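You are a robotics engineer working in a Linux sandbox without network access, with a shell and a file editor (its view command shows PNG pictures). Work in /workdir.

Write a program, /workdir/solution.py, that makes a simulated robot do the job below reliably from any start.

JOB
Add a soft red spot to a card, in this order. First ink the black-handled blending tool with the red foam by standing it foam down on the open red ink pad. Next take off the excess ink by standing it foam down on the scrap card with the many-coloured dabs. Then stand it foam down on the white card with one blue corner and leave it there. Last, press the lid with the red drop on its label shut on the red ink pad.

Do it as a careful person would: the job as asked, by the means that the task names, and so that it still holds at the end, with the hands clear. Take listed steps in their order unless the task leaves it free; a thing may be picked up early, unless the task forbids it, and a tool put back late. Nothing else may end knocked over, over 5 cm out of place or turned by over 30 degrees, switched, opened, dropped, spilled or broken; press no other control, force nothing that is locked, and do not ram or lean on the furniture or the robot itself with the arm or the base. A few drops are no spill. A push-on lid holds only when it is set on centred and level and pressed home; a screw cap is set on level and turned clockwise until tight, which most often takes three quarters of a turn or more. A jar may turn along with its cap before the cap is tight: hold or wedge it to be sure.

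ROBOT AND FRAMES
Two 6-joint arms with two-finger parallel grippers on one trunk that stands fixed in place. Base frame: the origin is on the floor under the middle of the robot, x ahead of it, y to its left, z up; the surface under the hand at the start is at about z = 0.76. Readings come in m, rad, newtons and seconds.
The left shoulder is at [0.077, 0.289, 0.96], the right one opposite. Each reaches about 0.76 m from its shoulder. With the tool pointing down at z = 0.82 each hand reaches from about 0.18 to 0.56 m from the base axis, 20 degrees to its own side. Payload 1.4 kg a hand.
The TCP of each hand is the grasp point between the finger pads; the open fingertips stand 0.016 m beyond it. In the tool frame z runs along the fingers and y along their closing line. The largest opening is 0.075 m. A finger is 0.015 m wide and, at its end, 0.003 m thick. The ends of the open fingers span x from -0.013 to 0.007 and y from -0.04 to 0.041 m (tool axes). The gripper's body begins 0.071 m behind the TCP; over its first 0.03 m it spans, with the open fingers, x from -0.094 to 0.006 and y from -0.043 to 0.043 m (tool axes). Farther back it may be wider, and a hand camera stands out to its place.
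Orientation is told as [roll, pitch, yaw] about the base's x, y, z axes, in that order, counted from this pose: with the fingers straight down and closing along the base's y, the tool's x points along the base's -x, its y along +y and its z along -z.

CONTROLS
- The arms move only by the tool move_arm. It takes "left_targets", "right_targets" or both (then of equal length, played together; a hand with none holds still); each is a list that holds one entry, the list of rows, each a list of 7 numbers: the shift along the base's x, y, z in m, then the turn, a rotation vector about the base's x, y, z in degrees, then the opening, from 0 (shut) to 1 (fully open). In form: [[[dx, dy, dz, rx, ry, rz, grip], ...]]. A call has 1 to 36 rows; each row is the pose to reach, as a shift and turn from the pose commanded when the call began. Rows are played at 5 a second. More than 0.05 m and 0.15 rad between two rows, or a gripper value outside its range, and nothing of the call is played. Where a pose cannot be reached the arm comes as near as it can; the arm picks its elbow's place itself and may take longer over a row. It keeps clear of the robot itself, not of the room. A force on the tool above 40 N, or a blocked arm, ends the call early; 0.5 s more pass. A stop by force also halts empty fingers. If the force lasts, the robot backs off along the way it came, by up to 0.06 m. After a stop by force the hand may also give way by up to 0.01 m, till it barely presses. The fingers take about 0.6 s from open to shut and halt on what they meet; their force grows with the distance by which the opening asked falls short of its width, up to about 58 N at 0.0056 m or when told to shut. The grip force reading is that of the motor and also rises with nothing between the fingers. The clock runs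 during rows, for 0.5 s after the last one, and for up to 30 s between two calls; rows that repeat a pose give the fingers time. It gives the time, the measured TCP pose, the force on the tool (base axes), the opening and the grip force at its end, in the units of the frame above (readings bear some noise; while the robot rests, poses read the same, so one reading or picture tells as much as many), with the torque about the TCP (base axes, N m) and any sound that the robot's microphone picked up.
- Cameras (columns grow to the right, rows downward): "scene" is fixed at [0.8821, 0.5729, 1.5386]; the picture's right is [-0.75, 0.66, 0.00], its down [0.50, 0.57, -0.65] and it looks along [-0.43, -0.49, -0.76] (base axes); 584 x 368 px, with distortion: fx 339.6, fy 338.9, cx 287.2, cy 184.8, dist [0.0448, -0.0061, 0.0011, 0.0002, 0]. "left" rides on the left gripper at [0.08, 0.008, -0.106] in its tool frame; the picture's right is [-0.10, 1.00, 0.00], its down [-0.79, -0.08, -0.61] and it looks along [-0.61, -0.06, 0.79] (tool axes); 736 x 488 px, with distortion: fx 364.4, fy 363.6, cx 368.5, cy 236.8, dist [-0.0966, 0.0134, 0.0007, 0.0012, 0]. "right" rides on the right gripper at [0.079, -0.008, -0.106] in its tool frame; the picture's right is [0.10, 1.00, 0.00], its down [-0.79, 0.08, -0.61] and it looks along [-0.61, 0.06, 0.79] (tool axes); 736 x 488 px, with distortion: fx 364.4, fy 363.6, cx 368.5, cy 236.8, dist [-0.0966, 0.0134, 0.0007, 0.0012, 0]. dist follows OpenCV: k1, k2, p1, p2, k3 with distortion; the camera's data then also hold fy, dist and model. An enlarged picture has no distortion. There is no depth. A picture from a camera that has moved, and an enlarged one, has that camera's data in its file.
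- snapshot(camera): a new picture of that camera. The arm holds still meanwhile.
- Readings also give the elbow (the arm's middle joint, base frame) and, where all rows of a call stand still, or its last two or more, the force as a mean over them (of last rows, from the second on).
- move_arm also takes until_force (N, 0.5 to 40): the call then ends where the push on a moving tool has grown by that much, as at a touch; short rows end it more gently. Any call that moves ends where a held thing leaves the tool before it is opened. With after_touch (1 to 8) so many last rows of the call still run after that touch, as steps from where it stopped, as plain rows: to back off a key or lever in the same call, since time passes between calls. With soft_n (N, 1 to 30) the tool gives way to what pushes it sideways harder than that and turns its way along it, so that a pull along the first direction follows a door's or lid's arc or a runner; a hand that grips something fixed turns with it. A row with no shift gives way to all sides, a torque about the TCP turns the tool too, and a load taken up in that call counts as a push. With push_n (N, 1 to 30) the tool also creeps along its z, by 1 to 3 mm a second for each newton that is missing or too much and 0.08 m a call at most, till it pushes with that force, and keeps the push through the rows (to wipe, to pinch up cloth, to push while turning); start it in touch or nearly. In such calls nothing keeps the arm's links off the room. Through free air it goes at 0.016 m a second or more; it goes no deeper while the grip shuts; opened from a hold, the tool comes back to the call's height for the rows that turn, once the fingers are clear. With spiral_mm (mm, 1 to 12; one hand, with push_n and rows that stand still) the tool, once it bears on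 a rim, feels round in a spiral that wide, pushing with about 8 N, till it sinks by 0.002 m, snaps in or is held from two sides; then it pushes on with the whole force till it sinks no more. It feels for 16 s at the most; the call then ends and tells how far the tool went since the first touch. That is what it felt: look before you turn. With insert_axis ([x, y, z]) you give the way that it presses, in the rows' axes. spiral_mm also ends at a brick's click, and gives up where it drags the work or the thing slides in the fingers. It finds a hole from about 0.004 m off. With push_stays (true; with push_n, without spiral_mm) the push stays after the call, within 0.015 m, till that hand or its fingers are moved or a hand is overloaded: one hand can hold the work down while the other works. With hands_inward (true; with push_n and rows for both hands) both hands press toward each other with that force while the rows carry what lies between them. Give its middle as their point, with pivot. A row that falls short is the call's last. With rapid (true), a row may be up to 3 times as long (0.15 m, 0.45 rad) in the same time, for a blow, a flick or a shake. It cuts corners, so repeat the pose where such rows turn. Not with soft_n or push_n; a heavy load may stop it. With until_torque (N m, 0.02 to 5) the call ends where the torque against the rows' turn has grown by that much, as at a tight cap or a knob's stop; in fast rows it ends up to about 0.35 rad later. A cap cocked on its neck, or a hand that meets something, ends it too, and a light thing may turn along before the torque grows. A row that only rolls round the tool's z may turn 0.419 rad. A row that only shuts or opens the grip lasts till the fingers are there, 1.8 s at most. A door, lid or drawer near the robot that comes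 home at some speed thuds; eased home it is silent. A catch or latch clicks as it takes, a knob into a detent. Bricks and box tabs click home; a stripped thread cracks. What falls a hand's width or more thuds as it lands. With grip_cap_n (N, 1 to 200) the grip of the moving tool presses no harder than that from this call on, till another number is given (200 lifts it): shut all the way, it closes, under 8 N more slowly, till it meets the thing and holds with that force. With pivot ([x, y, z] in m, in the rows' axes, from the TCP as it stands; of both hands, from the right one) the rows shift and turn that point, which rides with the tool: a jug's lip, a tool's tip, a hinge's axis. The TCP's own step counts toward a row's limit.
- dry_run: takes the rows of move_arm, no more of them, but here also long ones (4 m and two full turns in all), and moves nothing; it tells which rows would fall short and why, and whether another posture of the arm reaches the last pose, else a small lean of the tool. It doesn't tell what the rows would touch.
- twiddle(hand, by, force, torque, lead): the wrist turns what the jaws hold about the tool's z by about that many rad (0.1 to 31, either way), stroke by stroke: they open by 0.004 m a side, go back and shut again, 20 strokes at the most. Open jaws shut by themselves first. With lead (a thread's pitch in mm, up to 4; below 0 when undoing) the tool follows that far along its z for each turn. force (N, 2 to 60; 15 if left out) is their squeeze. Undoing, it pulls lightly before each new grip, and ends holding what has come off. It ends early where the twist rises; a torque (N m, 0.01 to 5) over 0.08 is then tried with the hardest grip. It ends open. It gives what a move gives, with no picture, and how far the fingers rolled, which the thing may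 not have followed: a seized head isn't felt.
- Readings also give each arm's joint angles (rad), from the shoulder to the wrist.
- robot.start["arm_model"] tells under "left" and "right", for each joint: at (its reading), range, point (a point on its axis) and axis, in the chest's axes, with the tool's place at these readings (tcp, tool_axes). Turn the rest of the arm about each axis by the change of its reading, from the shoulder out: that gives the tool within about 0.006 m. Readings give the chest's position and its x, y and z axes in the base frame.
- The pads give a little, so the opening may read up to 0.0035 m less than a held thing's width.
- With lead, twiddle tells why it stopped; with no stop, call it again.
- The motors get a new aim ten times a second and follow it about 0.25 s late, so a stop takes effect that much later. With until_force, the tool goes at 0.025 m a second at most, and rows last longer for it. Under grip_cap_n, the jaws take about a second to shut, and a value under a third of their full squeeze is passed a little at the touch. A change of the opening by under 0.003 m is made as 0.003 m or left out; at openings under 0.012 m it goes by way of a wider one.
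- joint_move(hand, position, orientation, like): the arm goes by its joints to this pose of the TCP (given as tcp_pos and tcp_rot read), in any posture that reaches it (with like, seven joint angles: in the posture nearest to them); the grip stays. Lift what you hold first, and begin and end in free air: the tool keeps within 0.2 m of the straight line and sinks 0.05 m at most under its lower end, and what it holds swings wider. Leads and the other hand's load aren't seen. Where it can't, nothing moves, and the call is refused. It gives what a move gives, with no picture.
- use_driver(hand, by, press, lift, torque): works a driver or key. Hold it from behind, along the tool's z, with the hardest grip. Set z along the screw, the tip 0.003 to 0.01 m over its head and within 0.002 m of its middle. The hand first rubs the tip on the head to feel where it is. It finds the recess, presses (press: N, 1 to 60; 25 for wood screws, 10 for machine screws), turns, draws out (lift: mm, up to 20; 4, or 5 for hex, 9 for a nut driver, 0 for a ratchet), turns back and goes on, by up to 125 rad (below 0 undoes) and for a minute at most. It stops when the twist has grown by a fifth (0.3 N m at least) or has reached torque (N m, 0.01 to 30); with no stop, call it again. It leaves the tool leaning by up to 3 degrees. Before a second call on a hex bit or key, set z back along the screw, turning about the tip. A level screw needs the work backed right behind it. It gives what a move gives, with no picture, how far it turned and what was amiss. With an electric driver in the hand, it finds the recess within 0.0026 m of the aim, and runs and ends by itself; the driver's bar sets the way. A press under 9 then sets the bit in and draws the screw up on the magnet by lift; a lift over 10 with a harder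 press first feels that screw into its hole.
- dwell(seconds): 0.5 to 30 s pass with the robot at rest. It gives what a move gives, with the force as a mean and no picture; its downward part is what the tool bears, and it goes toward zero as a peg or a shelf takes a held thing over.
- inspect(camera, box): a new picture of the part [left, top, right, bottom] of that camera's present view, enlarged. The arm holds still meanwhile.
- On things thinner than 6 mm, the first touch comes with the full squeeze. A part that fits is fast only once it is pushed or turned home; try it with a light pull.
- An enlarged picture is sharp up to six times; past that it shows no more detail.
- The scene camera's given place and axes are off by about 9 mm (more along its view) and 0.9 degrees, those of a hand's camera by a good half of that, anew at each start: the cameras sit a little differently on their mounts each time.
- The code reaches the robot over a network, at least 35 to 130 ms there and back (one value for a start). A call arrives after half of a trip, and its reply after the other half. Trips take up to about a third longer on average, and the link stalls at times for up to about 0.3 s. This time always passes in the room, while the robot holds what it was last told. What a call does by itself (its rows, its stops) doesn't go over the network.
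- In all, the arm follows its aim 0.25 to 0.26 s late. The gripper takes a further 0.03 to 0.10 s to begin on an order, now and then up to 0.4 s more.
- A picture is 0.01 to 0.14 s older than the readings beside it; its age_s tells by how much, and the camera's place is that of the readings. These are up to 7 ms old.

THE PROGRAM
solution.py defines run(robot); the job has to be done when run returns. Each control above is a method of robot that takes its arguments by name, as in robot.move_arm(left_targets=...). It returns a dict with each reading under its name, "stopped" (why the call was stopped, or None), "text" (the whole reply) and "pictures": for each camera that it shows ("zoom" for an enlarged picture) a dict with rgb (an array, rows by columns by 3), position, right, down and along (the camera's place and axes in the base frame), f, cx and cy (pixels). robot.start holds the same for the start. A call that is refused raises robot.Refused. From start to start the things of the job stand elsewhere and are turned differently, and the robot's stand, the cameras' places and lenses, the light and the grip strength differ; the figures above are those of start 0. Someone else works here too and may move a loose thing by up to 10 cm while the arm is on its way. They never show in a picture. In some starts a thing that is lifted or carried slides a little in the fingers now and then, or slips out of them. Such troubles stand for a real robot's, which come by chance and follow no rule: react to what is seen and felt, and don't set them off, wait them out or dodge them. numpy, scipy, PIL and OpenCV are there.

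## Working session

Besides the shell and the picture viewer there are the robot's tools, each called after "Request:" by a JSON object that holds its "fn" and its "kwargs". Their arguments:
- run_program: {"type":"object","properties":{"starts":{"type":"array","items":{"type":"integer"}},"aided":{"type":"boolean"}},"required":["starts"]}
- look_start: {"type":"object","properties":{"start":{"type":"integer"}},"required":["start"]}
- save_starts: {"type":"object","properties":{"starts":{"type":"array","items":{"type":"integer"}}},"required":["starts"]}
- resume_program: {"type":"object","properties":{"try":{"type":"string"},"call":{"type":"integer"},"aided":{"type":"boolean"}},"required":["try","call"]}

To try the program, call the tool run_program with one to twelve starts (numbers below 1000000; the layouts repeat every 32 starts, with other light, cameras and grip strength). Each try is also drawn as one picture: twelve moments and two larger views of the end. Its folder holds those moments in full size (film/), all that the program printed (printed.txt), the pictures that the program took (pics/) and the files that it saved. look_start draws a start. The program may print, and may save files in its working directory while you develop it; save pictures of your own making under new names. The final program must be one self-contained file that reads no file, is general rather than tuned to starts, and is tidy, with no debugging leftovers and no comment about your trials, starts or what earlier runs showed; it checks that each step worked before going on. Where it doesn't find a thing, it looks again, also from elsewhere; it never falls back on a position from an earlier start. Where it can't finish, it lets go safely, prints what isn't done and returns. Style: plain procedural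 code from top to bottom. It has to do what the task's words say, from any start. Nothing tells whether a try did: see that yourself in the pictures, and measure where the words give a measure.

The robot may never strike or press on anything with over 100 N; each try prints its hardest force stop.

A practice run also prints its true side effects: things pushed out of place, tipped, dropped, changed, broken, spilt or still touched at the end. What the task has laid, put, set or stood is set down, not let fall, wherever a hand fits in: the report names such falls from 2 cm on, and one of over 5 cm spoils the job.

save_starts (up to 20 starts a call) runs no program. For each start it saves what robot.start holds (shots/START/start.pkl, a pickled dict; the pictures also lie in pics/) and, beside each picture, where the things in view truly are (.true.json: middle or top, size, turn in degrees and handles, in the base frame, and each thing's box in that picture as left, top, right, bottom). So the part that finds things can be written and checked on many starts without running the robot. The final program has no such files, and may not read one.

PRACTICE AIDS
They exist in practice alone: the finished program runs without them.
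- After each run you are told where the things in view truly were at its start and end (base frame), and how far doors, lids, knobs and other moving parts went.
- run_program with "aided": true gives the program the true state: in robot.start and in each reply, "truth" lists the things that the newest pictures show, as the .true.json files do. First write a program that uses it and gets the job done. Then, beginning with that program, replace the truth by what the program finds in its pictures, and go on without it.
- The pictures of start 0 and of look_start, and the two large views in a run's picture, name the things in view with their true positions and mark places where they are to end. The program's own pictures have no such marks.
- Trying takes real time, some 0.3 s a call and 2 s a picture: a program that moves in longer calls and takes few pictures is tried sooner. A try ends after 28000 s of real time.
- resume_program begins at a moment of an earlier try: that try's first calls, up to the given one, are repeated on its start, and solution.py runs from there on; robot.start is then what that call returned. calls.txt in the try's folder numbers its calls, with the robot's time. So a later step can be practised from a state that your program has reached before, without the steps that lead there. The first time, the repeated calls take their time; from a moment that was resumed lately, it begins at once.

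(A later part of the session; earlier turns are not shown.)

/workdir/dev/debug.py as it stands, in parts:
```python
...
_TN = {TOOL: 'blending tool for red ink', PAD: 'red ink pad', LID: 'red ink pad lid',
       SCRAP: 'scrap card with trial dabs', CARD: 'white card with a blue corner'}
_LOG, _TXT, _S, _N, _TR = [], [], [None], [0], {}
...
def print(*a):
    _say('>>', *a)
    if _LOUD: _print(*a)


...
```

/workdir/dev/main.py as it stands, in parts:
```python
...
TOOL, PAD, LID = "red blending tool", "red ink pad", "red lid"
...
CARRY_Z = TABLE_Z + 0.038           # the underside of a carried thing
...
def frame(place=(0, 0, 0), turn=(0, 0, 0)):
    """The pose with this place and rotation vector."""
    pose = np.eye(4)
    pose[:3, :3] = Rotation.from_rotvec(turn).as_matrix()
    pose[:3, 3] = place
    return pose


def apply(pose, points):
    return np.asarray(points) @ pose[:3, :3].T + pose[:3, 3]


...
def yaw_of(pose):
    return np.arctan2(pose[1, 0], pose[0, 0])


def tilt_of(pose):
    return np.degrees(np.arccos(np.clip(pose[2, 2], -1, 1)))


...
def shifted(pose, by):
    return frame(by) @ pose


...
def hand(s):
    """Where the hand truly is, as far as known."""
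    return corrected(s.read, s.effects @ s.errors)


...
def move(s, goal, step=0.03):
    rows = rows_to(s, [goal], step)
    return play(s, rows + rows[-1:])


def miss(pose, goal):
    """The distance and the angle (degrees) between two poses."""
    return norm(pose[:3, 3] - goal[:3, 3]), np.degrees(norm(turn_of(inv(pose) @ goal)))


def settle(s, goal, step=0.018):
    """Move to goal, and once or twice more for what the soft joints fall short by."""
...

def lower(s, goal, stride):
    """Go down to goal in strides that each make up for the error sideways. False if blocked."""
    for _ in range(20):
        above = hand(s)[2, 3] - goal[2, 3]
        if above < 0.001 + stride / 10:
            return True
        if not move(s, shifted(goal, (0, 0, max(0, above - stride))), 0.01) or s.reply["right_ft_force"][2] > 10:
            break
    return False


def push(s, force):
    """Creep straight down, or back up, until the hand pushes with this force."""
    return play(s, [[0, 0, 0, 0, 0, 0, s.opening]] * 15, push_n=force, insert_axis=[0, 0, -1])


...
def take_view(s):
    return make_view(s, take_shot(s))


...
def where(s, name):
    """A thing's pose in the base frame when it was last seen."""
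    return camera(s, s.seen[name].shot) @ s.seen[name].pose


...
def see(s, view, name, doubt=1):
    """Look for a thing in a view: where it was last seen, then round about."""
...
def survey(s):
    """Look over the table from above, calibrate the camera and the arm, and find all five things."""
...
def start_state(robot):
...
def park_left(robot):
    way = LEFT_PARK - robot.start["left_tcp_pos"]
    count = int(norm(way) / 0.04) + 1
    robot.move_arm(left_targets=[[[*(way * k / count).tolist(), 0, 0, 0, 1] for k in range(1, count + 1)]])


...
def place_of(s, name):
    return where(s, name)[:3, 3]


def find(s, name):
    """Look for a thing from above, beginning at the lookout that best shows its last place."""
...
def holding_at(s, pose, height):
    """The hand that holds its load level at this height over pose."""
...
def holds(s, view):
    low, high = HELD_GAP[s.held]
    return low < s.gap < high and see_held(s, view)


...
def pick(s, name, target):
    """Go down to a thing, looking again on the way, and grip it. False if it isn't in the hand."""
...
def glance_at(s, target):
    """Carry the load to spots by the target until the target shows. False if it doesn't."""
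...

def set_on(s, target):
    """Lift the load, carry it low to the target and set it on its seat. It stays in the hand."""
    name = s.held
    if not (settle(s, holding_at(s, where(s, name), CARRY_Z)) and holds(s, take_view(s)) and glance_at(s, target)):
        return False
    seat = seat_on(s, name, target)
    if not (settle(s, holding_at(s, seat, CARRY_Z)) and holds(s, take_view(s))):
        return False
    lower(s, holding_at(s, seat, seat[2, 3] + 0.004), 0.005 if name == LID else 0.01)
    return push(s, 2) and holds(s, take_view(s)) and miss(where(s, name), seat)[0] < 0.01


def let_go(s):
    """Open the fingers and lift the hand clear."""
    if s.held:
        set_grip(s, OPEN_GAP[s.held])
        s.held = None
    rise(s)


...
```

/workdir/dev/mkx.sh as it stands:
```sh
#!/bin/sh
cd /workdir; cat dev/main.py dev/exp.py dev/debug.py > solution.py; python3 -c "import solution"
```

Request:
{"fn": "run_program", "kwargs": {"starts": [1,2,3,4], "aided": true}}

```text
start 1: the program ran to its end; ended at 80 s after 55 calls; force stops 0; side effects: none; picture: runs/010_start1/film.png
truly, at the start (base frame, m): blending tool for red ink middle [0.362, -0.324, 0.802], turned 88.0 degrees; red ink pad middle [0.33, -0.138, 0.768], turned 171.0 degrees; scrap card with trial dabs middle [0.45, -0.41, 0.761], its own corners [[0.373, -0.366, 0.76], [0.388, -0.473, 0.76], [0.527, -0.454, 0.76], [0.512, -0.347, 0.76]], 100% lying open; white card with a blue corner middle [0.539, -0.174, 0.761], its own corners [[0.469, -0.119, 0.76], [0.469, -0.227, 0.76], [0.609, -0.228, 0.76], [0.609, -0.12, 0.76]], 100% lying open; red ink pad lid middle [0.37, -0.01, 0.767], turned -90.0 degrees; ink roller middle [0.517, -0.62, 0.767], turned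 -90.0 degrees; red foam pad middle [0.362, -0.324, 0.763], turned 88.0 degrees; rubber roller middle [0.584, -0.62, 0.776], turned to 1.8 degrees (shut 0.0, open 360.0); craft heat tool middle [0.546, -0.735, 0.785], turned -90.0 degrees; blue ink pad middle [0.545, -0.042, 0.768], turned -59.0 degrees; cream card middle [0.52, 0.315, 0.761], its own corners [[0.452, 0.371, 0.76], [0.448, 0.263, 0.76], [0.588, 0.258, 0.76], [0.592, 0.366, 0.76]], 100% lying open; blue ink pad lid middle [0.634, 0.001, 0.767], turned -64.0 degrees; blending tool for blue ink middle [0.553, -0.256, 0.773], turned -84.0 degrees; embosser lever middle [0.517, -0.94, 0.875], turned to -0.0 degrees (shut 0.0, open 33.0)
truly, at the end (base frame, m): blending tool for red ink middle [0.362, -0.324, 0.802], turned 88.0 degrees; red ink pad middle [0.329, -0.148, 0.768], turned 172.0 degrees; scrap card with trial dabs middle [0.45, -0.41, 0.761], its own corners [[0.373, -0.366, 0.76], [0.388, -0.473, 0.76], [0.527, -0.454, 0.76], [0.512, -0.347, 0.76]], 100% lying open; white card with a blue corner middle [0.539, -0.174, 0.761], its own corners [[0.469, -0.119, 0.76], [0.469, -0.227, 0.76], [0.609, -0.228, 0.76], [0.609, -0.12, 0.76]], 100% lying open; red ink pad lid middle [0.328, -0.151, 0.776], turned 172.0 degrees; red foam pad middle [0.362, -0.324, 0.763], turned 88.0 degrees; blue ink pad middle [0.545, -0.042, 0.768], turned -59.0 degrees; blending tool for blue ink middle [0.553, -0.256, 0.773], turned -84.0 degrees; blue foam pad middle [0.591, -0.251, 0.779], turned -84.0 degrees; cream card middle [0.52, 0.315, 0.761], its own corners [[0.452, 0.371, 0.76], [0.448, 0.263, 0.76], [0.588, 0.258, 0.76], [0.592, 0.366, 0.76]], 100% lying open; stamping platform lid middle [0.528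, 0.53, 0.773], turned to -0.5 degrees (shut 0.0, open 171.0); stamping platform middle [0.531, 0.53, 0.769], turned -90.0 degrees; blue ink pad lid middle [0.634, 0.001, 0.767], turned -64.0 degrees; teal ink pad lid middle [0.75, -0.19, 0.772], turned -87.0 degrees; teal ink pad middle [0.75, -0.19, 0.768], turned -87.0 degrees; yellow ink pad lid middle [0.754, -0.068, 0.772], turned -97.0 degrees
truly, parts that move: rubber roller turns from 0 (shut) to 360 (open) degrees: 1.8 at the start, 1.8 to 1.8 on the way, 1.8 at the end; embosser lever turns from 0 (shut) to 33 (open) degrees: -0 at the start, -0 to -0 on the way, -0 at the end; stamping platform lid turns from 0 (shut) to 171 (open) degrees: -0.5 at the start, -0.5 to -0.5 on the way, -0.5 at the end

start 2: the program ran to its end; ended at 74 s after 56 calls; force stops 0; side effects: none; picture: runs/010_start2/film.png
truly, at the start (base frame, m): blending tool for red ink middle [0.353, -0.305, 0.802], turned -23.0 degrees; red ink pad middle [0.419, -0.183, 0.768], turned 76.0 degrees; scrap card with trial dabs middle [0.5, -0.46, 0.761], its own corners [[0.423, -0.416, 0.76], [0.438, -0.523, 0.76], [0.577, -0.504, 0.76], [0.562, -0.397, 0.76]], 100% lying open; white card with a blue corner middle [0.589, -0.224, 0.761], its own corners [[0.519, -0.169, 0.76], [0.519, -0.277, 0.76], [0.659, -0.278, 0.76], [0.659, -0.17, 0.76]], 100% lying open; red foam pad middle [0.353, -0.305, 0.763], turned -23.0 degrees; red ink pad lid middle [0.42, -0.06, 0.767], turned -90.0 degrees; blue ink pad middle [0.595, -0.092, 0.768], turned -59.0 degrees; blending tool for blue ink middle [0.603, -0.306, 0.773], turned -84.0 degrees; blue foam pad middle [0.641, -0.301, 0.779], turned -84.0 degrees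; blue ink pad lid middle [0.684, -0.049, 0.767], turned -64.0 degrees; cream card middle [0.57, 0.265, 0.761], its own corners [[0.502, 0.321, 0.76], [0.498, 0.213, 0.76], [0.638, 0.208, 0.76], [0.642, 0.316, 0.76]], 100% lying open
truly, at the end (base frame, m): blending tool for red ink middle [0.353, -0.305, 0.802], turned -23.0 degrees; red ink pad middle [0.405, -0.182, 0.768], turned 77.0 degrees; scrap card with trial dabs middle [0.5, -0.46, 0.761], its own corners [[0.423, -0.416, 0.76], [0.438, -0.523, 0.76], [0.577, -0.504, 0.76], [0.562, -0.397, 0.76]], 100% lying open; white card with a blue corner middle [0.589, -0.224, 0.761], its own corners [[0.519, -0.169, 0.76], [0.519, -0.277, 0.76], [0.659, -0.278, 0.76], [0.659, -0.17, 0.76]], 100% lying open; red ink pad lid middle [0.405, -0.179, 0.775], turned -103.0 degrees; red foam pad middle [0.353, -0.305, 0.763], turned -23.0 degrees; blue ink pad middle [0.595, -0.092, 0.768], turned -59.0 degrees; blending tool for blue ink middle [0.603, -0.306, 0.773], turned -84.0 degrees; blue foam pad middle [0.641, -0.301, 0.779], turned -84.0 degrees; blue ink pad lid middle [0.684, -0.049, 0.767], turned -64.0 degrees; stamping platform lid middle [0.578, 0.48, 0.773], turned to -0.5 degrees (shut 0.0, open 171.0); stamping platform middle [0.581, 0.48, 0.769], turned -90.0 degrees; cream card middle [0.57, 0.265, 0.761], its own corners [[0.502, 0.321, 0.76], [0.498, 0.213, 0.76], [0.638, 0.208, 0.76], [0.642, 0.316, 0.76]], 100% lying open; teal ink pad lid middle [0.8, -0.24, 0.772], turned -87.0 degrees; yellow ink pad lid middle [0.804, -0.118, 0.772], turned -97.0 degrees; teal ink pad middle [0.8, -0.24, 0.768], turned -87.0 degrees
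truly, parts that move: stamping platform lid turns from 0 (shut) to 171 (open) degrees: -0.5 at the start, -0.5 to -0.5 on the way, -0.5 at the end

start 3: the program ran to its end; ended at 92 s after 64 calls; force stops 0; side effects: none; picture: runs/010_start3/film.png
truly, at the start (base frame, m): blending tool for red ink middle [0.4, -0.319, 0.802], turned 118.0 degrees; red ink pad middle [0.446, -0.186, 0.768], turned 162.0 degrees; scrap card with trial dabs middle [0.5, -0.46, 0.761], its own corners [[0.423, -0.416, 0.76], [0.438, -0.523, 0.76], [0.577, -0.504, 0.76], [0.562, -0.397, 0.76]], 100% lying open; white card with a blue corner middle [0.589, -0.224, 0.761], its own corners [[0.519, -0.169, 0.76], [0.519, -0.277, 0.76], [0.659, -0.278, 0.76], [0.659, -0.17, 0.76]], 100% lying open; red foam pad middle [0.4, -0.319, 0.763], turned 118.0 degrees; red ink pad lid middle [0.42, -0.06, 0.767], turned -90.0 degrees; blending tool for blue ink middle [0.603, -0.306, 0.773], turned -84.0 degrees; blue ink pad middle [0.595, -0.092, 0.768], turned -59.0 degrees; blue foam pad middle [0.641, -0.301, 0.779], turned -84.0 degrees; blue ink pad lid middle [0.684, -0.049, 0.767], turned -64.0 degrees; cream card middle [0.57, 0.265, 0.761], its own corners [[0.502, 0.321, 0.76], [0.498, 0.213, 0.76], [0.638, 0.208, 0.76], [0.642, 0.316, 0.76]], 100% lying open
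truly, at the end (base frame, m): blending tool for red ink middle [0.4, -0.319, 0.802], turned 118.0 degrees; red ink pad middle [0.442, -0.193, 0.768], turned 168.0 degrees; scrap card with trial dabs middle [0.5, -0.46, 0.761], its own corners [[0.423, -0.416, 0.76], [0.438, -0.523, 0.76], [0.577, -0.504, 0.76], [0.562, -0.397, 0.76]], 100% lying open; white card with a blue corner middle [0.589, -0.224, 0.761], its own corners [[0.519, -0.169, 0.76], [0.519, -0.277, 0.76], [0.659, -0.278, 0.76], [0.659, -0.17, 0.76]], 100% lying open; red ink pad lid middle [0.438, -0.193, 0.775], turned 169.0 degrees; red foam pad middle [0.4, -0.319, 0.763], turned 118.0 degrees; blue ink pad middle [0.595, -0.092, 0.768], turned -59.0 degrees; blending tool for blue ink middle [0.603, -0.306, 0.773], turned -84.0 degrees; blue foam pad middle [0.641, -0.301, 0.779], turned -84.0 degrees; blue ink pad lid middle [0.684, -0.049, 0.767], turned -64.0 degrees; stamping platform lid middle [0.578, 0.48, 0.773], turned to -0.5 degrees (shut 0.0, open 171.0); stamping platform middle [0.581, 0.48, 0.769], turned -90.0 degrees; cream card middle [0.57, 0.265, 0.761], its own corners [[0.502, 0.321, 0.76], [0.498, 0.213, 0.76], [0.638, 0.208, 0.76], [0.642, 0.316, 0.76]], 100% lying open; teal ink pad lid middle [0.8, -0.24, 0.772], turned -87.0 degrees; teal ink pad middle [0.8, -0.24, 0.768], turned -87.0 degrees; yellow ink pad lid middle [0.804, -0.118, 0.772], turned -97.0 degrees
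truly, parts that move: stamping platform lid turns from 0 (shut) to 171 (open) degrees: -0.5 at the start, -0.5 to -0.5 on the way, -0.5 at the end

start 4: the program ran to its end; ended at 72 s after 53 calls; force stops 0; side effects: none; picture: runs/010_start4/film.png
truly, at the start (base frame, m): blending tool for red ink middle [0.492, -0.389, 0.802], turned 33.0 degrees; red ink pad middle [0.317, -0.213, 0.768], turned 64.0 degrees; scrap card with trial dabs middle [0.5, -0.46, 0.761], its own corners [[0.423, -0.416, 0.76], [0.438, -0.523, 0.76], [0.577, -0.504, 0.76], [0.562, -0.397, 0.76]], 100% lying open; white card with a blue corner middle [0.589, -0.224, 0.761], its own corners [[0.519, -0.169, 0.76], [0.519, -0.277, 0.76], [0.659, -0.278, 0.76], [0.659, -0.17, 0.76]], 100% lying open; red ink pad lid middle [0.42, -0.06, 0.767], turned -90.0 degrees; red foam pad middle [0.492, -0.389, 0.763], turned 33.0 degrees; blending tool for blue ink middle [0.603, -0.306, 0.773], turned -84.0 degrees; blue ink pad middle [0.595, -0.092, 0.768], turned -59.0 degrees; cream card middle [0.57, 0.265, 0.761], its own corners [[0.502, 0.321, 0.76], [0.498, 0.213, 0.76], [0.638, 0.208, 0.76], [0.642, 0.316, 0.76]], 100% lying open; blue foam pad middle [0.641, -0.301, 0.779], turned -84.0 degrees; blue ink pad lid middle [0.684, -0.049, 0.767], turned -64.0 degrees; white gift tag blank middle [0.735, 0.13, 0.761], its own corners [[0.696, 0.161, 0.76], [0.69, 0.107, 0.76], [0.774, 0.099, 0.76], [0.78, 0.152, 0.76]], 100% lying open
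truly, at the end (base frame, m): blending tool for red ink middle [0.492, -0.389, 0.802], turned 33.0 degrees; red ink pad middle [0.312, -0.21, 0.768], turned 65.0 degrees; scrap card with trial dabs middle [0.5, -0.46, 0.761], its own corners [[0.423, -0.416, 0.76], [0.438, -0.523, 0.76], [0.577, -0.504, 0.76], [0.562, -0.397, 0.76]], 100% lying open; white card with a blue corner middle [0.589, -0.224, 0.761], its own corners [[0.519, -0.169, 0.76], [0.519, -0.277, 0.76], [0.659, -0.278, 0.76], [0.659, -0.17, 0.76]], 100% lying open; red ink pad lid middle [0.308, -0.216, 0.777], turned -114.0 degrees; red foam pad middle [0.492, -0.389, 0.763], turned 33.0 degrees; blue ink pad middle [0.595, -0.092, 0.768], turned -59.0 degrees; blending tool for blue ink middle [0.603, -0.306, 0.773], turned -84.0 degrees; blue foam pad middle [0.641, -0.301, 0.779], turned -84.0 degrees; stamping platform lid middle [0.578, 0.48, 0.773], turned to -0.5 degrees (shut 0.0, open 171.0); stamping platform middle [0.581, 0.48, 0.769], turned -90.0 degrees; cream card middle [0.57, 0.265, 0.761], its own corners [[0.502, 0.321, 0.76], [0.498, 0.213, 0.76], [0.638, 0.208, 0.76], [0.642, 0.316, 0.76]], 100% lying open; blue ink pad lid middle [0.684, -0.049, 0.767], turned -64.0 degrees
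truly, parts that move: stamping platform lid turns from 0 (shut) to 171 (open) degrees: -0.5 at the start, -0.5 to -0.5 on the way, -0.5 at the end
```

```bash
cd /workdir; for n in 1 2 3 4; do echo == $n; grep '>> offset' runs/010_start$n/log.txt; tail -n 32 runs/010_start$n/log.txt | grep -v 'snapshot$' | sed -n '/set_on.push/,$p' | grep -v '^left\|^right\|^chest\|^time' | sed 's/   */ /g' | cut -c1-700; done
```

```text
== 1
  9 >> offset [-0.7 -2.9] -0.09861801251165758
== 2
  9 >> offset [-3.   0.5] 0.7987272714452852
== 3
 15 >> offset [ 2.3 -1.9] 0.23786121505690086
== 4
  9 >> offset [-2.3  1.9] 0.19796726655664498
```

```bash
cd /workdir; for n in 1 2 3 4; do echo == $n; sed -n '/set_on.push/,$p' runs/010_start$n/log.txt | grep -v 'snapshot$' | grep -v '^left\|^right\|^chest\|^time' | sed 's/   */ /g' | cut -c1-600; done
```

```text
== 1
 46 set_on/push t53 tip [ 330.7 -137.8 11.2] d [0 0 0] F [2. 2. 5.] gap 68.0 18N {'push_n': 2, 'insert_axis': [0, 0, -1]} 
 47 red lid [ 331.5 -137.5 9.4] yaw 171.8 tilt 0.8 shown 0.91 match 0.87 inhand [-0.6 0.3 20.7] | true [ 330. -141. 18.] y171.0 t0
 47 >> placed True [0.33, -0.141, 0.778] [0.33, -0.138, 0.768]
 48 set_grip t55 tip [ 330.8 -137.9 11.2] d [0 0 0] F [1. 1. 5.] gap 68.0 47N {'grip_cap_n': 45} 
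 49 red lid [ 331.6 -137.6 9.4] yaw 171.8 tilt 0.8 shown 0.91 match 0.87 inhand [-0.6 0.3 20.7] | true [ 330. -141. 18.] y171.0 t0
 50 t73 tip [ 332.3 -138.2 8. ] d [0 0 0] F [ 4. 1. 19.] gap 68.0 46N {'push_n': 26, 'spiral_mm': 5, 'insert_axis': [0, 0, -1]} 
 50 >> time_s: 72.9
the right tool went since the first touch: [0.0017, -0.0012, -0.0021]
 51 red lid [ 333.1 -137.6 6.1] yaw 172.6 tilt 4.0 shown 0.90 match 0.99 inhand [-0.7 0.3 20.7] | true [ 331. -141. 16.] y172.0 t4
 52 push t77 tip [ 332.5 -138.7 9.2] d [0 0 0] F [5. 1. 6.] gap 68.0 47N {'push_n': 1, 'insert_axis': [0, 0, -1]} 
 53 let_go/set_grip t78 tip [ 336.8 -148. 3.1] d [0 0 0] F [2. 0. 2.] gap 74.8 0N 
 54 let_go/rise/move t80 tip [ 332.9 -150.2 107.4] d [ 0. 0. 112.9] F [ 0. 1. -2.] gap 75.2 0N 
 55 red lid [ 328.4 -147.7 9.8] yaw 172.7 tilt 4.7 shown 1.00 match 0.99 | true [ 328. -151. 16.] y172.0 t4
 55 >> end [0.328, -0.151, 0.776] [0.329, -0.148, 0.768]
== 2
 46 set_on/push t47 tip [ 421.3 -176.7 7.5] d [0 0 0] F [ 0. -1. 4.] gap 68.3 19N {'push_n': 2, 'insert_axis': [0, 0, -1]} 
 47 red lid [ 422. -176.9 6.7] yaw -103.0 tilt 3.6 shown 0.91 match 0.83 inhand [ 0.4 0.1 19.7] | true [ 421. -180. 15.] y-103.0 t4
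 47 >> placed True [0.421, -0.18, 0.775] [0.42, -0.183, 0.768]
 48 set_grip t49 tip [ 421.3 -176.6 7.5] d [0 0 0] F [1. 0. 5.] gap 67.9 42N {'grip_cap_n': 45} 
 49 red lid [ 422. -176.9 6.8] yaw -102.9 tilt 3.7 shown 0.90 match 0.82 inhand [ 0.4 0.1 19.7] | true [ 421. -180. 15.] y-103.0 t4
 50 t66 tip [ 420.9 -175.3 5.2] d [0 0 0] F [ 1. -3. 11.] gap 67.9 43N {'push_n': 26, 'spiral_mm': 5, 'insert_axis': [0, 0, -1]} 
 50 >> time_s: 65.9
the right tool went since the first touch: [-0.0004, 0.0007, -0.0015]
 51 red lid [ 421.5 -175.1 6.1] yaw -103.0 tilt 4.0 shown 0.90 match 0.83 inhand [ 0.4 0.3 18.2] | true [ 421. -180. 15.] y-103.0 t4
 52 push t70 tip [ 420.6 -174.9 5.8] d [0 0 0] F [ 3. -0. 4.] gap 67.9 42N {'push_n': 1, 'insert_axis': [0, 0, -1]} 
 53 let_go/set_grip t71 tip [ 413. -167. 1.] d [0 0 0] F [ 0. -1. 2.] gap 74.9 0N 
 54 let_go/rise/move t73 tip [ 404.6 -169.6 102.2] d [ 0. 0. 115.] F [-0. -0. -2.] gap 74.9 0N 
 55 let_go/rise/move t74 tip [ 404.2 -169.9 114.8] d [ 0. 0. 13.8] F [ 0. -1. -2.] gap 74.9 0N 
 56 no fit red lid [ 421.5 -175.1 6.1]
 56 red lid [ 404.5 -174.9 7.9] yaw -102.5 tilt 3.6 shown 1.00 match 0.85 | true [ 405. -179. 15.] y-103.0 t3
 56 >> end [0.405, -0.179, 0.775] [0.405, -0.182, 0.768]
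== 3
 55 set_on/push t66 tip [ 445.5 -183.2 9.1] d [0 0 0] F [-1. -0. 6.] gap 68.0 19N {'push_n': 2, 'insert_axis': [0, 0, -1]} 
 56 red lid [ 445.9 -182.6 7.2] yaw 163.5 tilt 2.2 shown 0.90 match 0.99 inhand [-0.4 0.2 21.1] | true [ 443. -185. 15.] y163.0 t3
 56 >> placed True [0.443, -0.185, 0.775] [0.446, -0.186, 0.768]
 57 set_grip t67 tip [ 445.7 -183.2 9.1] d [0 0 0] F [2. 1. 5.] gap 67.6 42N {'grip_cap_n': 45} 
 58 red lid [ 446. -182.5 7.1] yaw 163.5 tilt 2.3 shown 0.90 match 0.98 inhand [-0.4 0.2 21.1] | true [ 443. -185. 15.] y163.0 t3
 59 t84 tip [ 446.6 -182.4 7.2] d [0 0 0] F [-0. -0. 11.] gap 68.0 42N {'push_n': 26, 'spiral_mm': 5, 'insert_axis': [0, 0, -1]} 
 59 >> time_s: 84.5
the right tool went since the first touch: [0.0, -0.0003, -0.0008]
 60 red lid [ 446.7 -182. 6.8] yaw 163.7 tilt 3.2 shown 0.90 match 0.98 inhand [-0.4 0.2 19.9] | true [ 444. -185. 16.] y163.0 t4
 61 push t88 tip [ 445.3 -182.9 8.1] d [0 0 0] F [5. 0. 5.] gap 68.0 42N {'push_n': 1, 'insert_axis': [0, 0, -1]} 
 62 let_go/set_grip t90 tip [ 429.7 -185.7 -0.3] d [0 0 0] F [-0. 0. 1.] gap 74.9 0N 
 63 let_go/rise/move t92 tip [ 421.9 -187.6 105.7] d [ 0. 0. 116.3] F [ 0. 0. -2.] gap 74.9 0N 
 64 red lid [ 438.6 -190.6 8.8] yaw 169.5 tilt 2.0 shown 1.00 match 1.00 | true [ 438. -193. 15.] y169.0 t3
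 64 >> end [0.438, -0.193, 0.775] [0.442, -0.193, 0.768]
== 4
 44 set_on/push t47 tip [ 316.4 -209. 10.8] d [0 0 0] F [-3. -1. 5.] gap 68.4 19N {'push_n': 2, 'insert_axis': [0, 0, -1]} 
 45 red lid [ 315.5 -209.9 9.2] yaw -115.0 tilt 6.2 shown 0.90 match 0.89 inhand [ 2.1 0.3 20.2] | true [ 314. -217. 17.] y-115.0 t7
 45 >> placed True [0.314, -0.217, 0.777] [0.317, -0.213, 0.768]
 46 set_grip t48 tip [ 316.5 -209.4 10.7] d [0 0 0] F [-4. -2. 6.] gap 68.0 39N {'grip_cap_n': 45} 
 47 red lid [ 315.6 -210.4 9.1] yaw -115.1 tilt 6.3 shown 0.88 match 0.89 inhand [ 2. 0.3 20.3] | true [ 315. -217. 17.] y-115.0 t7
 48 t66 tip [ 315.1 -205.9 9.1] d [0 0 0] F [-2. -0. 9.] gap 68.0 40N {'push_n': 26, 'spiral_mm': 5, 'insert_axis': [0, 0, -1]} 
 48 >> time_s: 65.6
the right tool went since the first touch: [-0.001, 0.0028, -0.0009]
 49 red lid [ 314.3 -206.8 8.9] yaw -114.3 tilt 6.4 shown 0.88 match 0.87 inhand [ 2. 0.2 19.4] | true [ 314. -215. 17.] y-114.0 t7
 50 push t69 tip [ 315. -206. 9.5] d [0 0 0] F [0. 0. 5.] gap 68.0 40N {'push_n': 1, 'insert_axis': [0, 0, -1]} 
 51 let_go/set_grip t70 tip [ 313.8 -200.2 6.6] d [0 0 0] F [-1. -1. 3.] gap 74.9 0N 
 52 let_go/rise/move t72 tip [ 310.7 -201.7 106.9] d [ 0. 0. 109.4] F [ 4. 1. -2.] gap 74.9 0N 
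 53 no fit red lid [ 314.3 -206.8 8.9]
 53 no fit red lid [ 307.7 -206.9 0. ]
 53 red lid [ 307.6 -208.9 11.1] yaw -114.2 tilt 4.9 shown 1.00 match 0.75 | true [ 308. -216. 17.] y-114.0 t7
 53 >> end [0.308, -0.216, 0.777] [0.312, -0.21, 0.768]
```

```bash
cd /workdir
python3 - <<'EOF'
import re
p='dev/main.py'; t=open(p).read()
old=t[t.index('def lower(s, goal, stride):'):t.index('def push(s, force):')]
new='''def lower(s, goal, stride, line=(0, 0, 1)):
    """Go down a line to goal, in strides that each make up for the error sideways. False if blocked."""
    for _ in range(20):
        above = hand(s)[2, 3] - goal[2, 3]
        if above < 0.001 + stride / 10:
            return True
        on_line = shifted(goal, np.multiply(line, max(0, above - stride)))
        if not move(s, on_line, 0.01) or s.reply["right_ft_force"][2] > 10:
            break
    return False


'''
t=t.replace(old,new)
old=t[t.index('def set_on(s, target):'):t.index('def let_go(s):')]
new='''def lower_lid(s, seat):
    """Bring the lid in aslant, one corner first: that corner catches the pad's and lines the two up."""
    level = holding_at(s, seat, seat[2, 3]) @ s.grasp
    x, y = -np.sign(apply(inv(level), place_of(s, TOOL))[:2])
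    outward = level[:3, :3] @ (x, y, 0)
    hooked = shifted(level, (0, 0, 0.0075) - 0.003 * outward) @ frame(turn=(-0.1 * y, 0.072 * x, 0)) @ inv(s.grasp)
    line = outward + (0, 0, 1)
    if settle(s, shifted(hooked, 0.028 * line)) and lower(s, hooked, 0.005, line):
        move(s, shifted(level, (0, 0, 0.002) - 0.006 * outward) @ inv(s.grasp), 0.003)


def set_on(s, target):
    """Lift the load, carry it low to the target and set it on its seat. It stays in the hand."""
    name = s.held
    if not (settle(s, holding_at(s, where(s, name), CARRY_Z)) and holds(s, take_view(s)) and glance_at(s, target)):
        return False
    seat = seat_on(s, name, target)
    if name == LID:
        lower_lid(s, seat)
    elif settle(s, holding_at(s, seat, CARRY_Z)) and holds(s, take_view(s)):
        lower(s, holding_at(s, seat, seat[2, 3] + 0.004), 0.01)
    return push(s, 2) and holds(s, take_view(s)) and miss(where(s, name), seat)[0] < 0.02


'''
t=t.replace(old,new)
open(p,'w').write(t)
EOF
cat > dev/exp.py <<'EOF'

_seat = seat_on
_OFF = [np.eye(4)]
def seat_on(s, name, target):
    return _seat(s, name, target) @ _OFF[0]

def _t(n):
    t = _TR[_TN[n]]
    return np.round(np.array(t['centre']) * 1000), t['yaw'], t['tilt']

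def run(robot):
    s = start_state(robot)
    park_left(robot)
    survey(s)
    rng = np.random.default_rng(int(1e4 * robot.start["right_tcp_pos"][0]))
    find(s, PAD)
    for k in range(6):
        a = rng.uniform(0, 6.28)
        r = 0.003 * (k % 3 > 0)
        _OFF[0] = frame((r * np.cos(a), r * np.sin(a), 0), (0, 0, np.radians(rng.uniform(-1, 1))))
        placed = pick(s, LID, PAD) and set_on(s, PAD)
        held = _t(LID), _t(PAD)
        let_go(s)
        if not see(s, take_view(s), LID): find(s, LID)
        print("offset", _OFF[0][:2, 3] * 1000, '%.1f' % np.degrees(yaw_of(_OFF[0])), placed, *held[0], *held[1], '->', *_t(LID), *_t(PAD), 'est z %.1f tilt %.1f' % (where(s, LID)[2, 3] * 1000 - 760, tilt_of(where(s, LID))))
EOF
sh dev/mkx.sh
```

```text
(no output)
```

Request:
{"fn": "run_program", "kwargs": {"starts": [1,2,4], "aided": true}}

```text
start 1: the program ran to its end; ended at 246 s after 227 calls; force stops 0; side effects: none; picture: runs/011_start1/film.png
truly, at the start (base frame, m): blending tool for red ink middle [0.362, -0.324, 0.802], turned 88.0 degrees; red ink pad middle [0.33, -0.138, 0.768], turned 171.0 degrees; scrap card with trial dabs middle [0.45, -0.41, 0.761], its own corners [[0.373, -0.366, 0.76], [0.388, -0.473, 0.76], [0.527, -0.454, 0.76], [0.512, -0.347, 0.76]], 100% lying open; white card with a blue corner middle [0.539, -0.174, 0.761], its own corners [[0.469, -0.119, 0.76], [0.469, -0.227, 0.76], [0.609, -0.228, 0.76], [0.609, -0.12, 0.76]], 100% lying open; red ink pad lid middle [0.37, -0.01, 0.767], turned -90.0 degrees; ink roller middle [0.517, -0.62, 0.767], turned -90.0 degrees; red foam pad middle [0.362, -0.324, 0.763], turned 88.0 degrees; rubber roller middle [0.584, -0.62, 0.776],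 turned to 1.8 degrees (shut 0.0, open 360.0); craft heat tool middle [0.546, -0.735, 0.785], turned -90.0 degrees; blue ink pad middle [0.545, -0.042, 0.768], turned -59.0 degrees; cream card middle [0.52, 0.315, 0.761], its own corners [[0.452, 0.371, 0.76], [0.448, 0.263, 0.76], [0.588, 0.258, 0.76], [0.592, 0.366, 0.76]], 100% lying open; blue ink pad lid middle [0.634, 0.001, 0.767], turned -64.0 degrees; blending tool for blue ink middle [0.553, -0.256, 0.773], turned -84.0 degrees; embosser lever middle [0.517, -0.94, 0.875], turned to -0.0 degrees (shut 0.0, open 33.0)
truly, at the end (base frame, m): blending tool for red ink middle [0.362, -0.324, 0.802], turned 88.0 degrees; red ink pad middle [0.337, -0.18, 0.768], turned 170.0 degrees; scrap card with trial dabs middle [0.45, -0.41, 0.761], its own corners [[0.373, -0.366, 0.76], [0.388, -0.473, 0.76], [0.527, -0.454, 0.76], [0.512, -0.347, 0.76]], 100% lying open; white card with a blue corner middle [0.539, -0.174, 0.761], its own corners [[0.469, -0.119, 0.76], [0.469, -0.227, 0.76], [0.609, -0.228, 0.76], [0.609, -0.12, 0.76]], 100% lying open; red ink pad lid middle [0.338, -0.179, 0.773], turned 170.0 degrees; red foam pad middle [0.362, -0.324, 0.763], turned 88.0 degrees; blending tool for blue ink middle [0.553, -0.256, 0.773], turned -84.0 degrees; blue ink pad middle [0.545, -0.042, 0.768], turned -59.0 degrees; blue foam pad middle [0.591, -0.251, 0.779], turned -84.0 degrees; cream card middle [0.52, 0.315, 0.761], its own corners [[0.452, 0.371, 0.76], [0.448, 0.263, 0.76], [0.588, 0.258, 0.76], [0.592, 0.366, 0.76]], 100% lying open; stamping platform lid middle [0.528, 0.53, 0.773], turned to -0.5 degrees (shut 0.0, open 171.0); stamping platform middle [0.531, 0.53, 0.769], turned -90.0 degrees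; blue ink pad lid middle [0.634, 0.001, 0.767], turned -64.0 degrees; teal ink pad lid middle [0.75, -0.19, 0.772], turned -87.0 degrees; teal ink pad middle [0.75, -0.19, 0.768], turned -87.0 degrees; yellow ink pad lid middle [0.754, -0.068, 0.772], turned -97.0 degrees
truly, parts that move: rubber roller turns from 0 (shut) to 360 (open) degrees: 1.8 at the start, 1.8 to 1.8 on the way, 1.8 at the end; embosser lever turns from 0 (shut) to 33 (open) degrees: -0 at the start, -0 to -0 on the way, -0 at the end; stamping platform lid turns from 0 (shut) to 171 (open) degrees: -0.5 at the start, -0.5 to -0.5 on the way, -0.5 at the end

start 2: the program ran to its end; ended at 222 s after 219 calls; force stops 0; side effects: none; picture: runs/011_start2/film.png
truly, at the start (base frame, m): blending tool for red ink middle [0.353, -0.305, 0.802], turned -23.0 degrees; red ink pad middle [0.419, -0.183, 0.768], turned 76.0 degrees; scrap card with trial dabs middle [0.5, -0.46, 0.761], its own corners [[0.423, -0.416, 0.76], [0.438, -0.523, 0.76], [0.577, -0.504, 0.76], [0.562, -0.397, 0.76]], 100% lying open; white card with a blue corner middle [0.589, -0.224, 0.761], its own corners [[0.519, -0.169, 0.76], [0.519, -0.277, 0.76], [0.659, -0.278, 0.76], [0.659, -0.17, 0.76]], 100% lying open; red foam pad middle [0.353, -0.305, 0.763], turned -23.0 degrees; red ink pad lid middle [0.42, -0.06, 0.767], turned -90.0 degrees; blue ink pad middle [0.595, -0.092, 0.768], turned -59.0 degrees; blending tool for blue ink middle [0.603, -0.306, 0.773], turned -84.0 degrees; blue foam pad middle [0.641, -0.301, 0.779], turned -84.0 degrees; blue ink pad lid middle [0.684, -0.049, 0.767], turned -64.0 degrees; cream card middle [0.57, 0.265, 0.761], its own corners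 [[0.502, 0.321, 0.76], [0.498, 0.213, 0.76], [0.638, 0.208, 0.76], [0.642, 0.316, 0.76]], 100% lying open
truly, at the end (base frame, m): blending tool for red ink middle [0.353, -0.305, 0.802], turned -23.0 degrees; red ink pad middle [0.409, -0.214, 0.768], turned 74.0 degrees; scrap card with trial dabs middle [0.5, -0.46, 0.761], its own corners [[0.423, -0.416, 0.76], [0.438, -0.523, 0.76], [0.577, -0.504, 0.76], [0.562, -0.397, 0.76]], 100% lying open; white card with a blue corner middle [0.589, -0.224, 0.761], its own corners [[0.519, -0.169, 0.76], [0.519, -0.277, 0.76], [0.659, -0.278, 0.76], [0.659, -0.17, 0.76]], 100% lying open; red ink pad lid middle [0.409, -0.214, 0.773], turned -107.0 degrees; red foam pad middle [0.353, -0.305, 0.763], turned -23.0 degrees; blending tool for blue ink middle [0.603, -0.306, 0.773], turned -84.0 degrees; blue ink pad middle [0.595, -0.092, 0.768], turned -59.0 degrees; blue foam pad middle [0.641, -0.301, 0.779], turned -84.0 degrees; blue ink pad lid middle [0.684, -0.049, 0.767], turned -64.0 degrees; stamping platform lid middle [0.578, 0.48, 0.773], turned to -0.5 degrees (shut 0.0, open 171.0); stamping platform middle [0.581, 0.48, 0.769], turned -90.0 degrees; cream card middle [0.57, 0.265, 0.761], its own corners [[0.502, 0.321, 0.76], [0.498, 0.213, 0.76], [0.638, 0.208, 0.76], [0.642, 0.316, 0.76]], 100% lying open; teal ink pad lid middle [0.8, -0.24, 0.772], turned -87.0 degrees; teal ink pad middle [0.8, -0.24, 0.768], turned -87.0 degrees; yellow ink pad lid middle [0.804, -0.118, 0.772], turned -97.0 degrees
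truly, parts that move: stamping platform lid turns from 0 (shut) to 171 (open) degrees: -0.5 at the start, -0.5 to -0.5 on the way, -0.5 at the end

start 4: the program ran to its end; ended at 222 s after 217 calls; force stops 0; side effects: none; picture: runs/011_start4/film.png
truly, at the start (base frame, m): blending tool for red ink middle [0.492, -0.389, 0.802], turned 33.0 degrees; red ink pad middle [0.317, -0.213, 0.768], turned 64.0 degrees; scrap card with trial dabs middle [0.5, -0.46, 0.761], its own corners [[0.423, -0.416, 0.76], [0.438, -0.523, 0.76], [0.577, -0.504, 0.76], [0.562, -0.397, 0.76]], 100% lying open; white card with a blue corner middle [0.589, -0.224, 0.761], its own corners [[0.519, -0.169, 0.76], [0.519, -0.277, 0.76], [0.659, -0.278, 0.76], [0.659, -0.17, 0.76]], 100% lying open; red ink pad lid middle [0.42, -0.06, 0.767], turned -90.0 degrees; red foam pad middle [0.492, -0.389, 0.763], turned 33.0 degrees; blending tool for blue ink middle [0.603, -0.306, 0.773], turned -84.0 degrees; blue ink pad middle [0.595, -0.092, 0.768], turned -59.0 degrees; cream card middle [0.57, 0.265, 0.761], its own corners [[0.502, 0.321, 0.76], [0.498, 0.213, 0.76], [0.638, 0.208, 0.76], [0.642, 0.316, 0.76]], 100% lying open; blue foam pad middle [0.641, -0.301, 0.779], turned -84.0 degrees; blue ink pad lid middle [0.684, -0.049, 0.767], turned -64.0 degrees; white gift tag blank middle [0.735, 0.13, 0.761], its own corners [[0.696, 0.161, 0.76], [0.69, 0.107, 0.76], [0.774, 0.099, 0.76], [0.78, 0.152, 0.76]], 100% lying open
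truly, at the end (base frame, m): blending tool for red ink middle [0.492, -0.389, 0.802], turned 33.0 degrees; red ink pad middle [0.315, -0.25, 0.768], turned 64.0 degrees; scrap card with trial dabs middle [0.5, -0.46, 0.761], its own corners [[0.423, -0.416, 0.76], [0.438, -0.523, 0.76], [0.577, -0.504, 0.76], [0.562, -0.397, 0.76]], 100% lying open; white card with a blue corner middle [0.589, -0.224, 0.761], its own corners [[0.519, -0.169, 0.76], [0.519, -0.277, 0.76], [0.659, -0.278, 0.76], [0.659, -0.17, 0.76]], 100% lying open; red ink pad lid middle [0.315, -0.25, 0.773], turned -116.0 degrees; red foam pad middle [0.492, -0.389, 0.763], turned 33.0 degrees; blending tool for blue ink middle [0.603, -0.306, 0.773], turned -84.0 degrees; blue ink pad middle [0.595, -0.092, 0.768], turned -59.0 degrees; blue foam pad middle [0.641, -0.301, 0.779], turned -84.0 degrees; stamping platform lid middle [0.578, 0.48, 0.773], turned to -0.5 degrees (shut 0.0, open 171.0); stamping platform middle [0.581, 0.48, 0.769], turned -90.0 degrees; cream card middle [0.57, 0.265, 0.761], its own corners [[0.502, 0.321, 0.76], [0.498, 0.213, 0.76], [0.638, 0.208, 0.76], [0.642, 0.316, 0.76]], 100% lying open; blue ink pad lid middle [0.684, -0.049, 0.767], turned -64.0 degrees
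truly, parts that move: stamping platform lid turns from 0 (shut) to 171 (open) degrees: -0.5 at the start, -0.5 to -0.5 on the way, -0.5 at the end
```

```bash
cd /workdir; for n in 1 2 4; do echo == $n; grep -A12 'Traceback' runs/011_start$n/log.txt; grep '>>\|stopped' runs/011_start$n/log.txt | cut -c1-220; done
```

```text
== 1
 54 >> offset [-0. -0.] -0.1 True [ 333. -147.  773.] 171.0 1 [ 333. -147.  768.] 171.0 0 -> [ 333. -147.  773.] 171.0 0 [ 333. -147.  768.] 171.0 0 est z 6.6 tilt 1.1
 90 >> offset [ 3.  -0.4] -0.9 True [ 329. -154.  773.] 170.0 0 [ 329. -154.  768.] 169.0 0 -> [ 329. -154.  773.] 170.0 0 [ 329. -154.  768.] 169.0 0 est z 6.4 tilt 1.2
125 >> offset [-2.5 -1.6] -0.9 True [ 333. -160.  773.] 169.0 1 [ 334. -160.  768.] 169.0 0 -> [ 333. -160.  773.] 169.0 0 [ 333. -160.  768.] 169.0 0 est z 6.3 tilt 1.0
160 >> offset [-0.  0.] 0.3 True [ 334. -168.  773.] 170.0 0 [ 334. -168.  768.] 170.0 0 -> [ 334. -169.  773.] 170.0 0 [ 334. -168.  768.] 170.0 0 est z 6.4 tilt 1.1
192 >> offset [2.5 1.7] 0.5 True [ 332. -175.  773.] 171.0 1 [ 332. -175.  768.] 170.0 0 -> [ 332. -175.  773.] 171.0 0 [ 332. -175.  768.] 170.0 0 est z 6.4 tilt 1.2
227 >> offset [-2.4 -1.8] -0.8 True [ 338. -179.  774.] 170.0 1 [ 338. -180.  768.] 170.0 0 -> [ 338. -179.  773.] 170.0 0 [ 337. -180.  768.] 170.0 0 est z 6.4 tilt 1.0
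== 2
 39 set_on/lower_lid/lower/move  t41 tip [ 428.3 -177.5   28.2] d [-14.4  -8.2  -5. ] F [-1.  0.  2.] gap 30.0 0N  stopped in row 3 (right hand): the held thing left the tool; the commanded pose is now the measured one
 45 >> offset [-0.  0.] 0.5 False [ 455. -181.  782.] -95.0 0 [ 425. -185.  768.] 75.0 0 -> [ 488. -193.  777.] -94.0 14 [ 457. -198.  768.] 75.0 0 est z 7.5 tilt 12.9
 83 >> offset [-0.8  2.9] -1.0 True [ 450. -201.  773.] -107.0 0 [ 450. -201.  768.] 73.0 0 -> [ 447. -201.  773.] -108.0 0 [ 447. -201.  768.] 72.0 0 est z 7.4 tilt 0.9
118 >> offset [-1.7  2.5] -1.0 True [ 440. -204.  773.] -109.0 1 [ 440. -204.  768.] 70.0 0 -> [ 436. -204.  773.] -110.0 0 [ 437. -204.  768.] 69.0 0 est z 6.7 tilt 1.2
144 set_on/lower_lid/lower/move  t145 tip [ 450.2 -196.5   34.2] d [-3.1 -2.8 -5. ] F [3. 2. 0.] gap 52.3 0N  stopped in row 2 (right hand): the held thing left the tool; the commanded pose is now the measured one
150 >> offset [ 0. -0.] 0.9 False [ 462. -204.  779.] -110.0 14 [ 438. -211.  768.] 71.0 0 -> [ 446. -196.  779.] -105.0 14 [ 426. -206.  768.] 73.0 0 est z 12.2 tilt 14.2
185 >> offset [-3.   0.4] 0.6 True [ 424. -210.  773.] -106.0 1 [ 424. -210.  768.] 74.0 0 -> [ 421. -210.  773.] -107.0 0 [ 421. -210.  768.] 74.0 0 est z 6.0 tilt 0.9
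219 >> offset [3.  0.3] 0.7 True [ 412. -215.  773.] -106.0 0 [ 412. -215.  768.] 75.0 0 -> [ 409. -214.  773.] -107.0 0 [ 409. -214.  768.] 74.0 0 est z 6.4 tilt 1.2
== 4
 47 >> offset [-0.  0.] 0.1 True [ 320. -220.  778.] -115.0 1 [ 318. -216.  768.] 65.0 0 -> [ 320. -220.  777.] -116.0 7 [ 318. -216.  768.] 65.0 0 est z 10.5 tilt 4.1
 81 >> offset [-2.4  1.8] -0.9 True [ 318. -228.  775.] -117.0 4 [ 320. -225.  768.] 64.0 0 -> [ 316. -228.  775.] -116.0 4 [ 319. -225.  768.] 64.0 0 est z 8.5 tilt 2.5
116 >> offset [ 2.8 -1. ] 1.0 True [ 319. -236.  778.] -116.0 1 [ 316. -235.  768.] 64.0 0 -> [ 318. -235.  776.] -116.0 4 [ 316. -235.  768.] 64.0 0 est z 8.8 tilt 2.8
151 >> offset [-0.  0.] 0.7 True [ 319. -242.  777.] -115.0 1 [ 317. -240.  768.] 65.0 0 -> [ 319. -242.  776.] -115.0 4 [ 317. -240.  768.] 65.0 0 est z 7.9 tilt 2.6
184 >> offset [1.3 2.7] 0.9 True [ 318. -246.  778.] -114.0 0 [ 317. -244.  768.] 65.0 0 -> [ 318. -247.  778.] -114.0 6 [ 317. -244.  768.] 65.0 0 est z 10.2 tilt 3.6
217 >> offset [1.  2.8] -0.7 True [ 316. -251.  773.] -116.0 0 [ 316. -250.  768.] 64.0 0 -> [ 315. -250.  773.] -116.0 0 [ 315. -250.  768.] 64.0 0 est z 6.0 tilt 1.1
```

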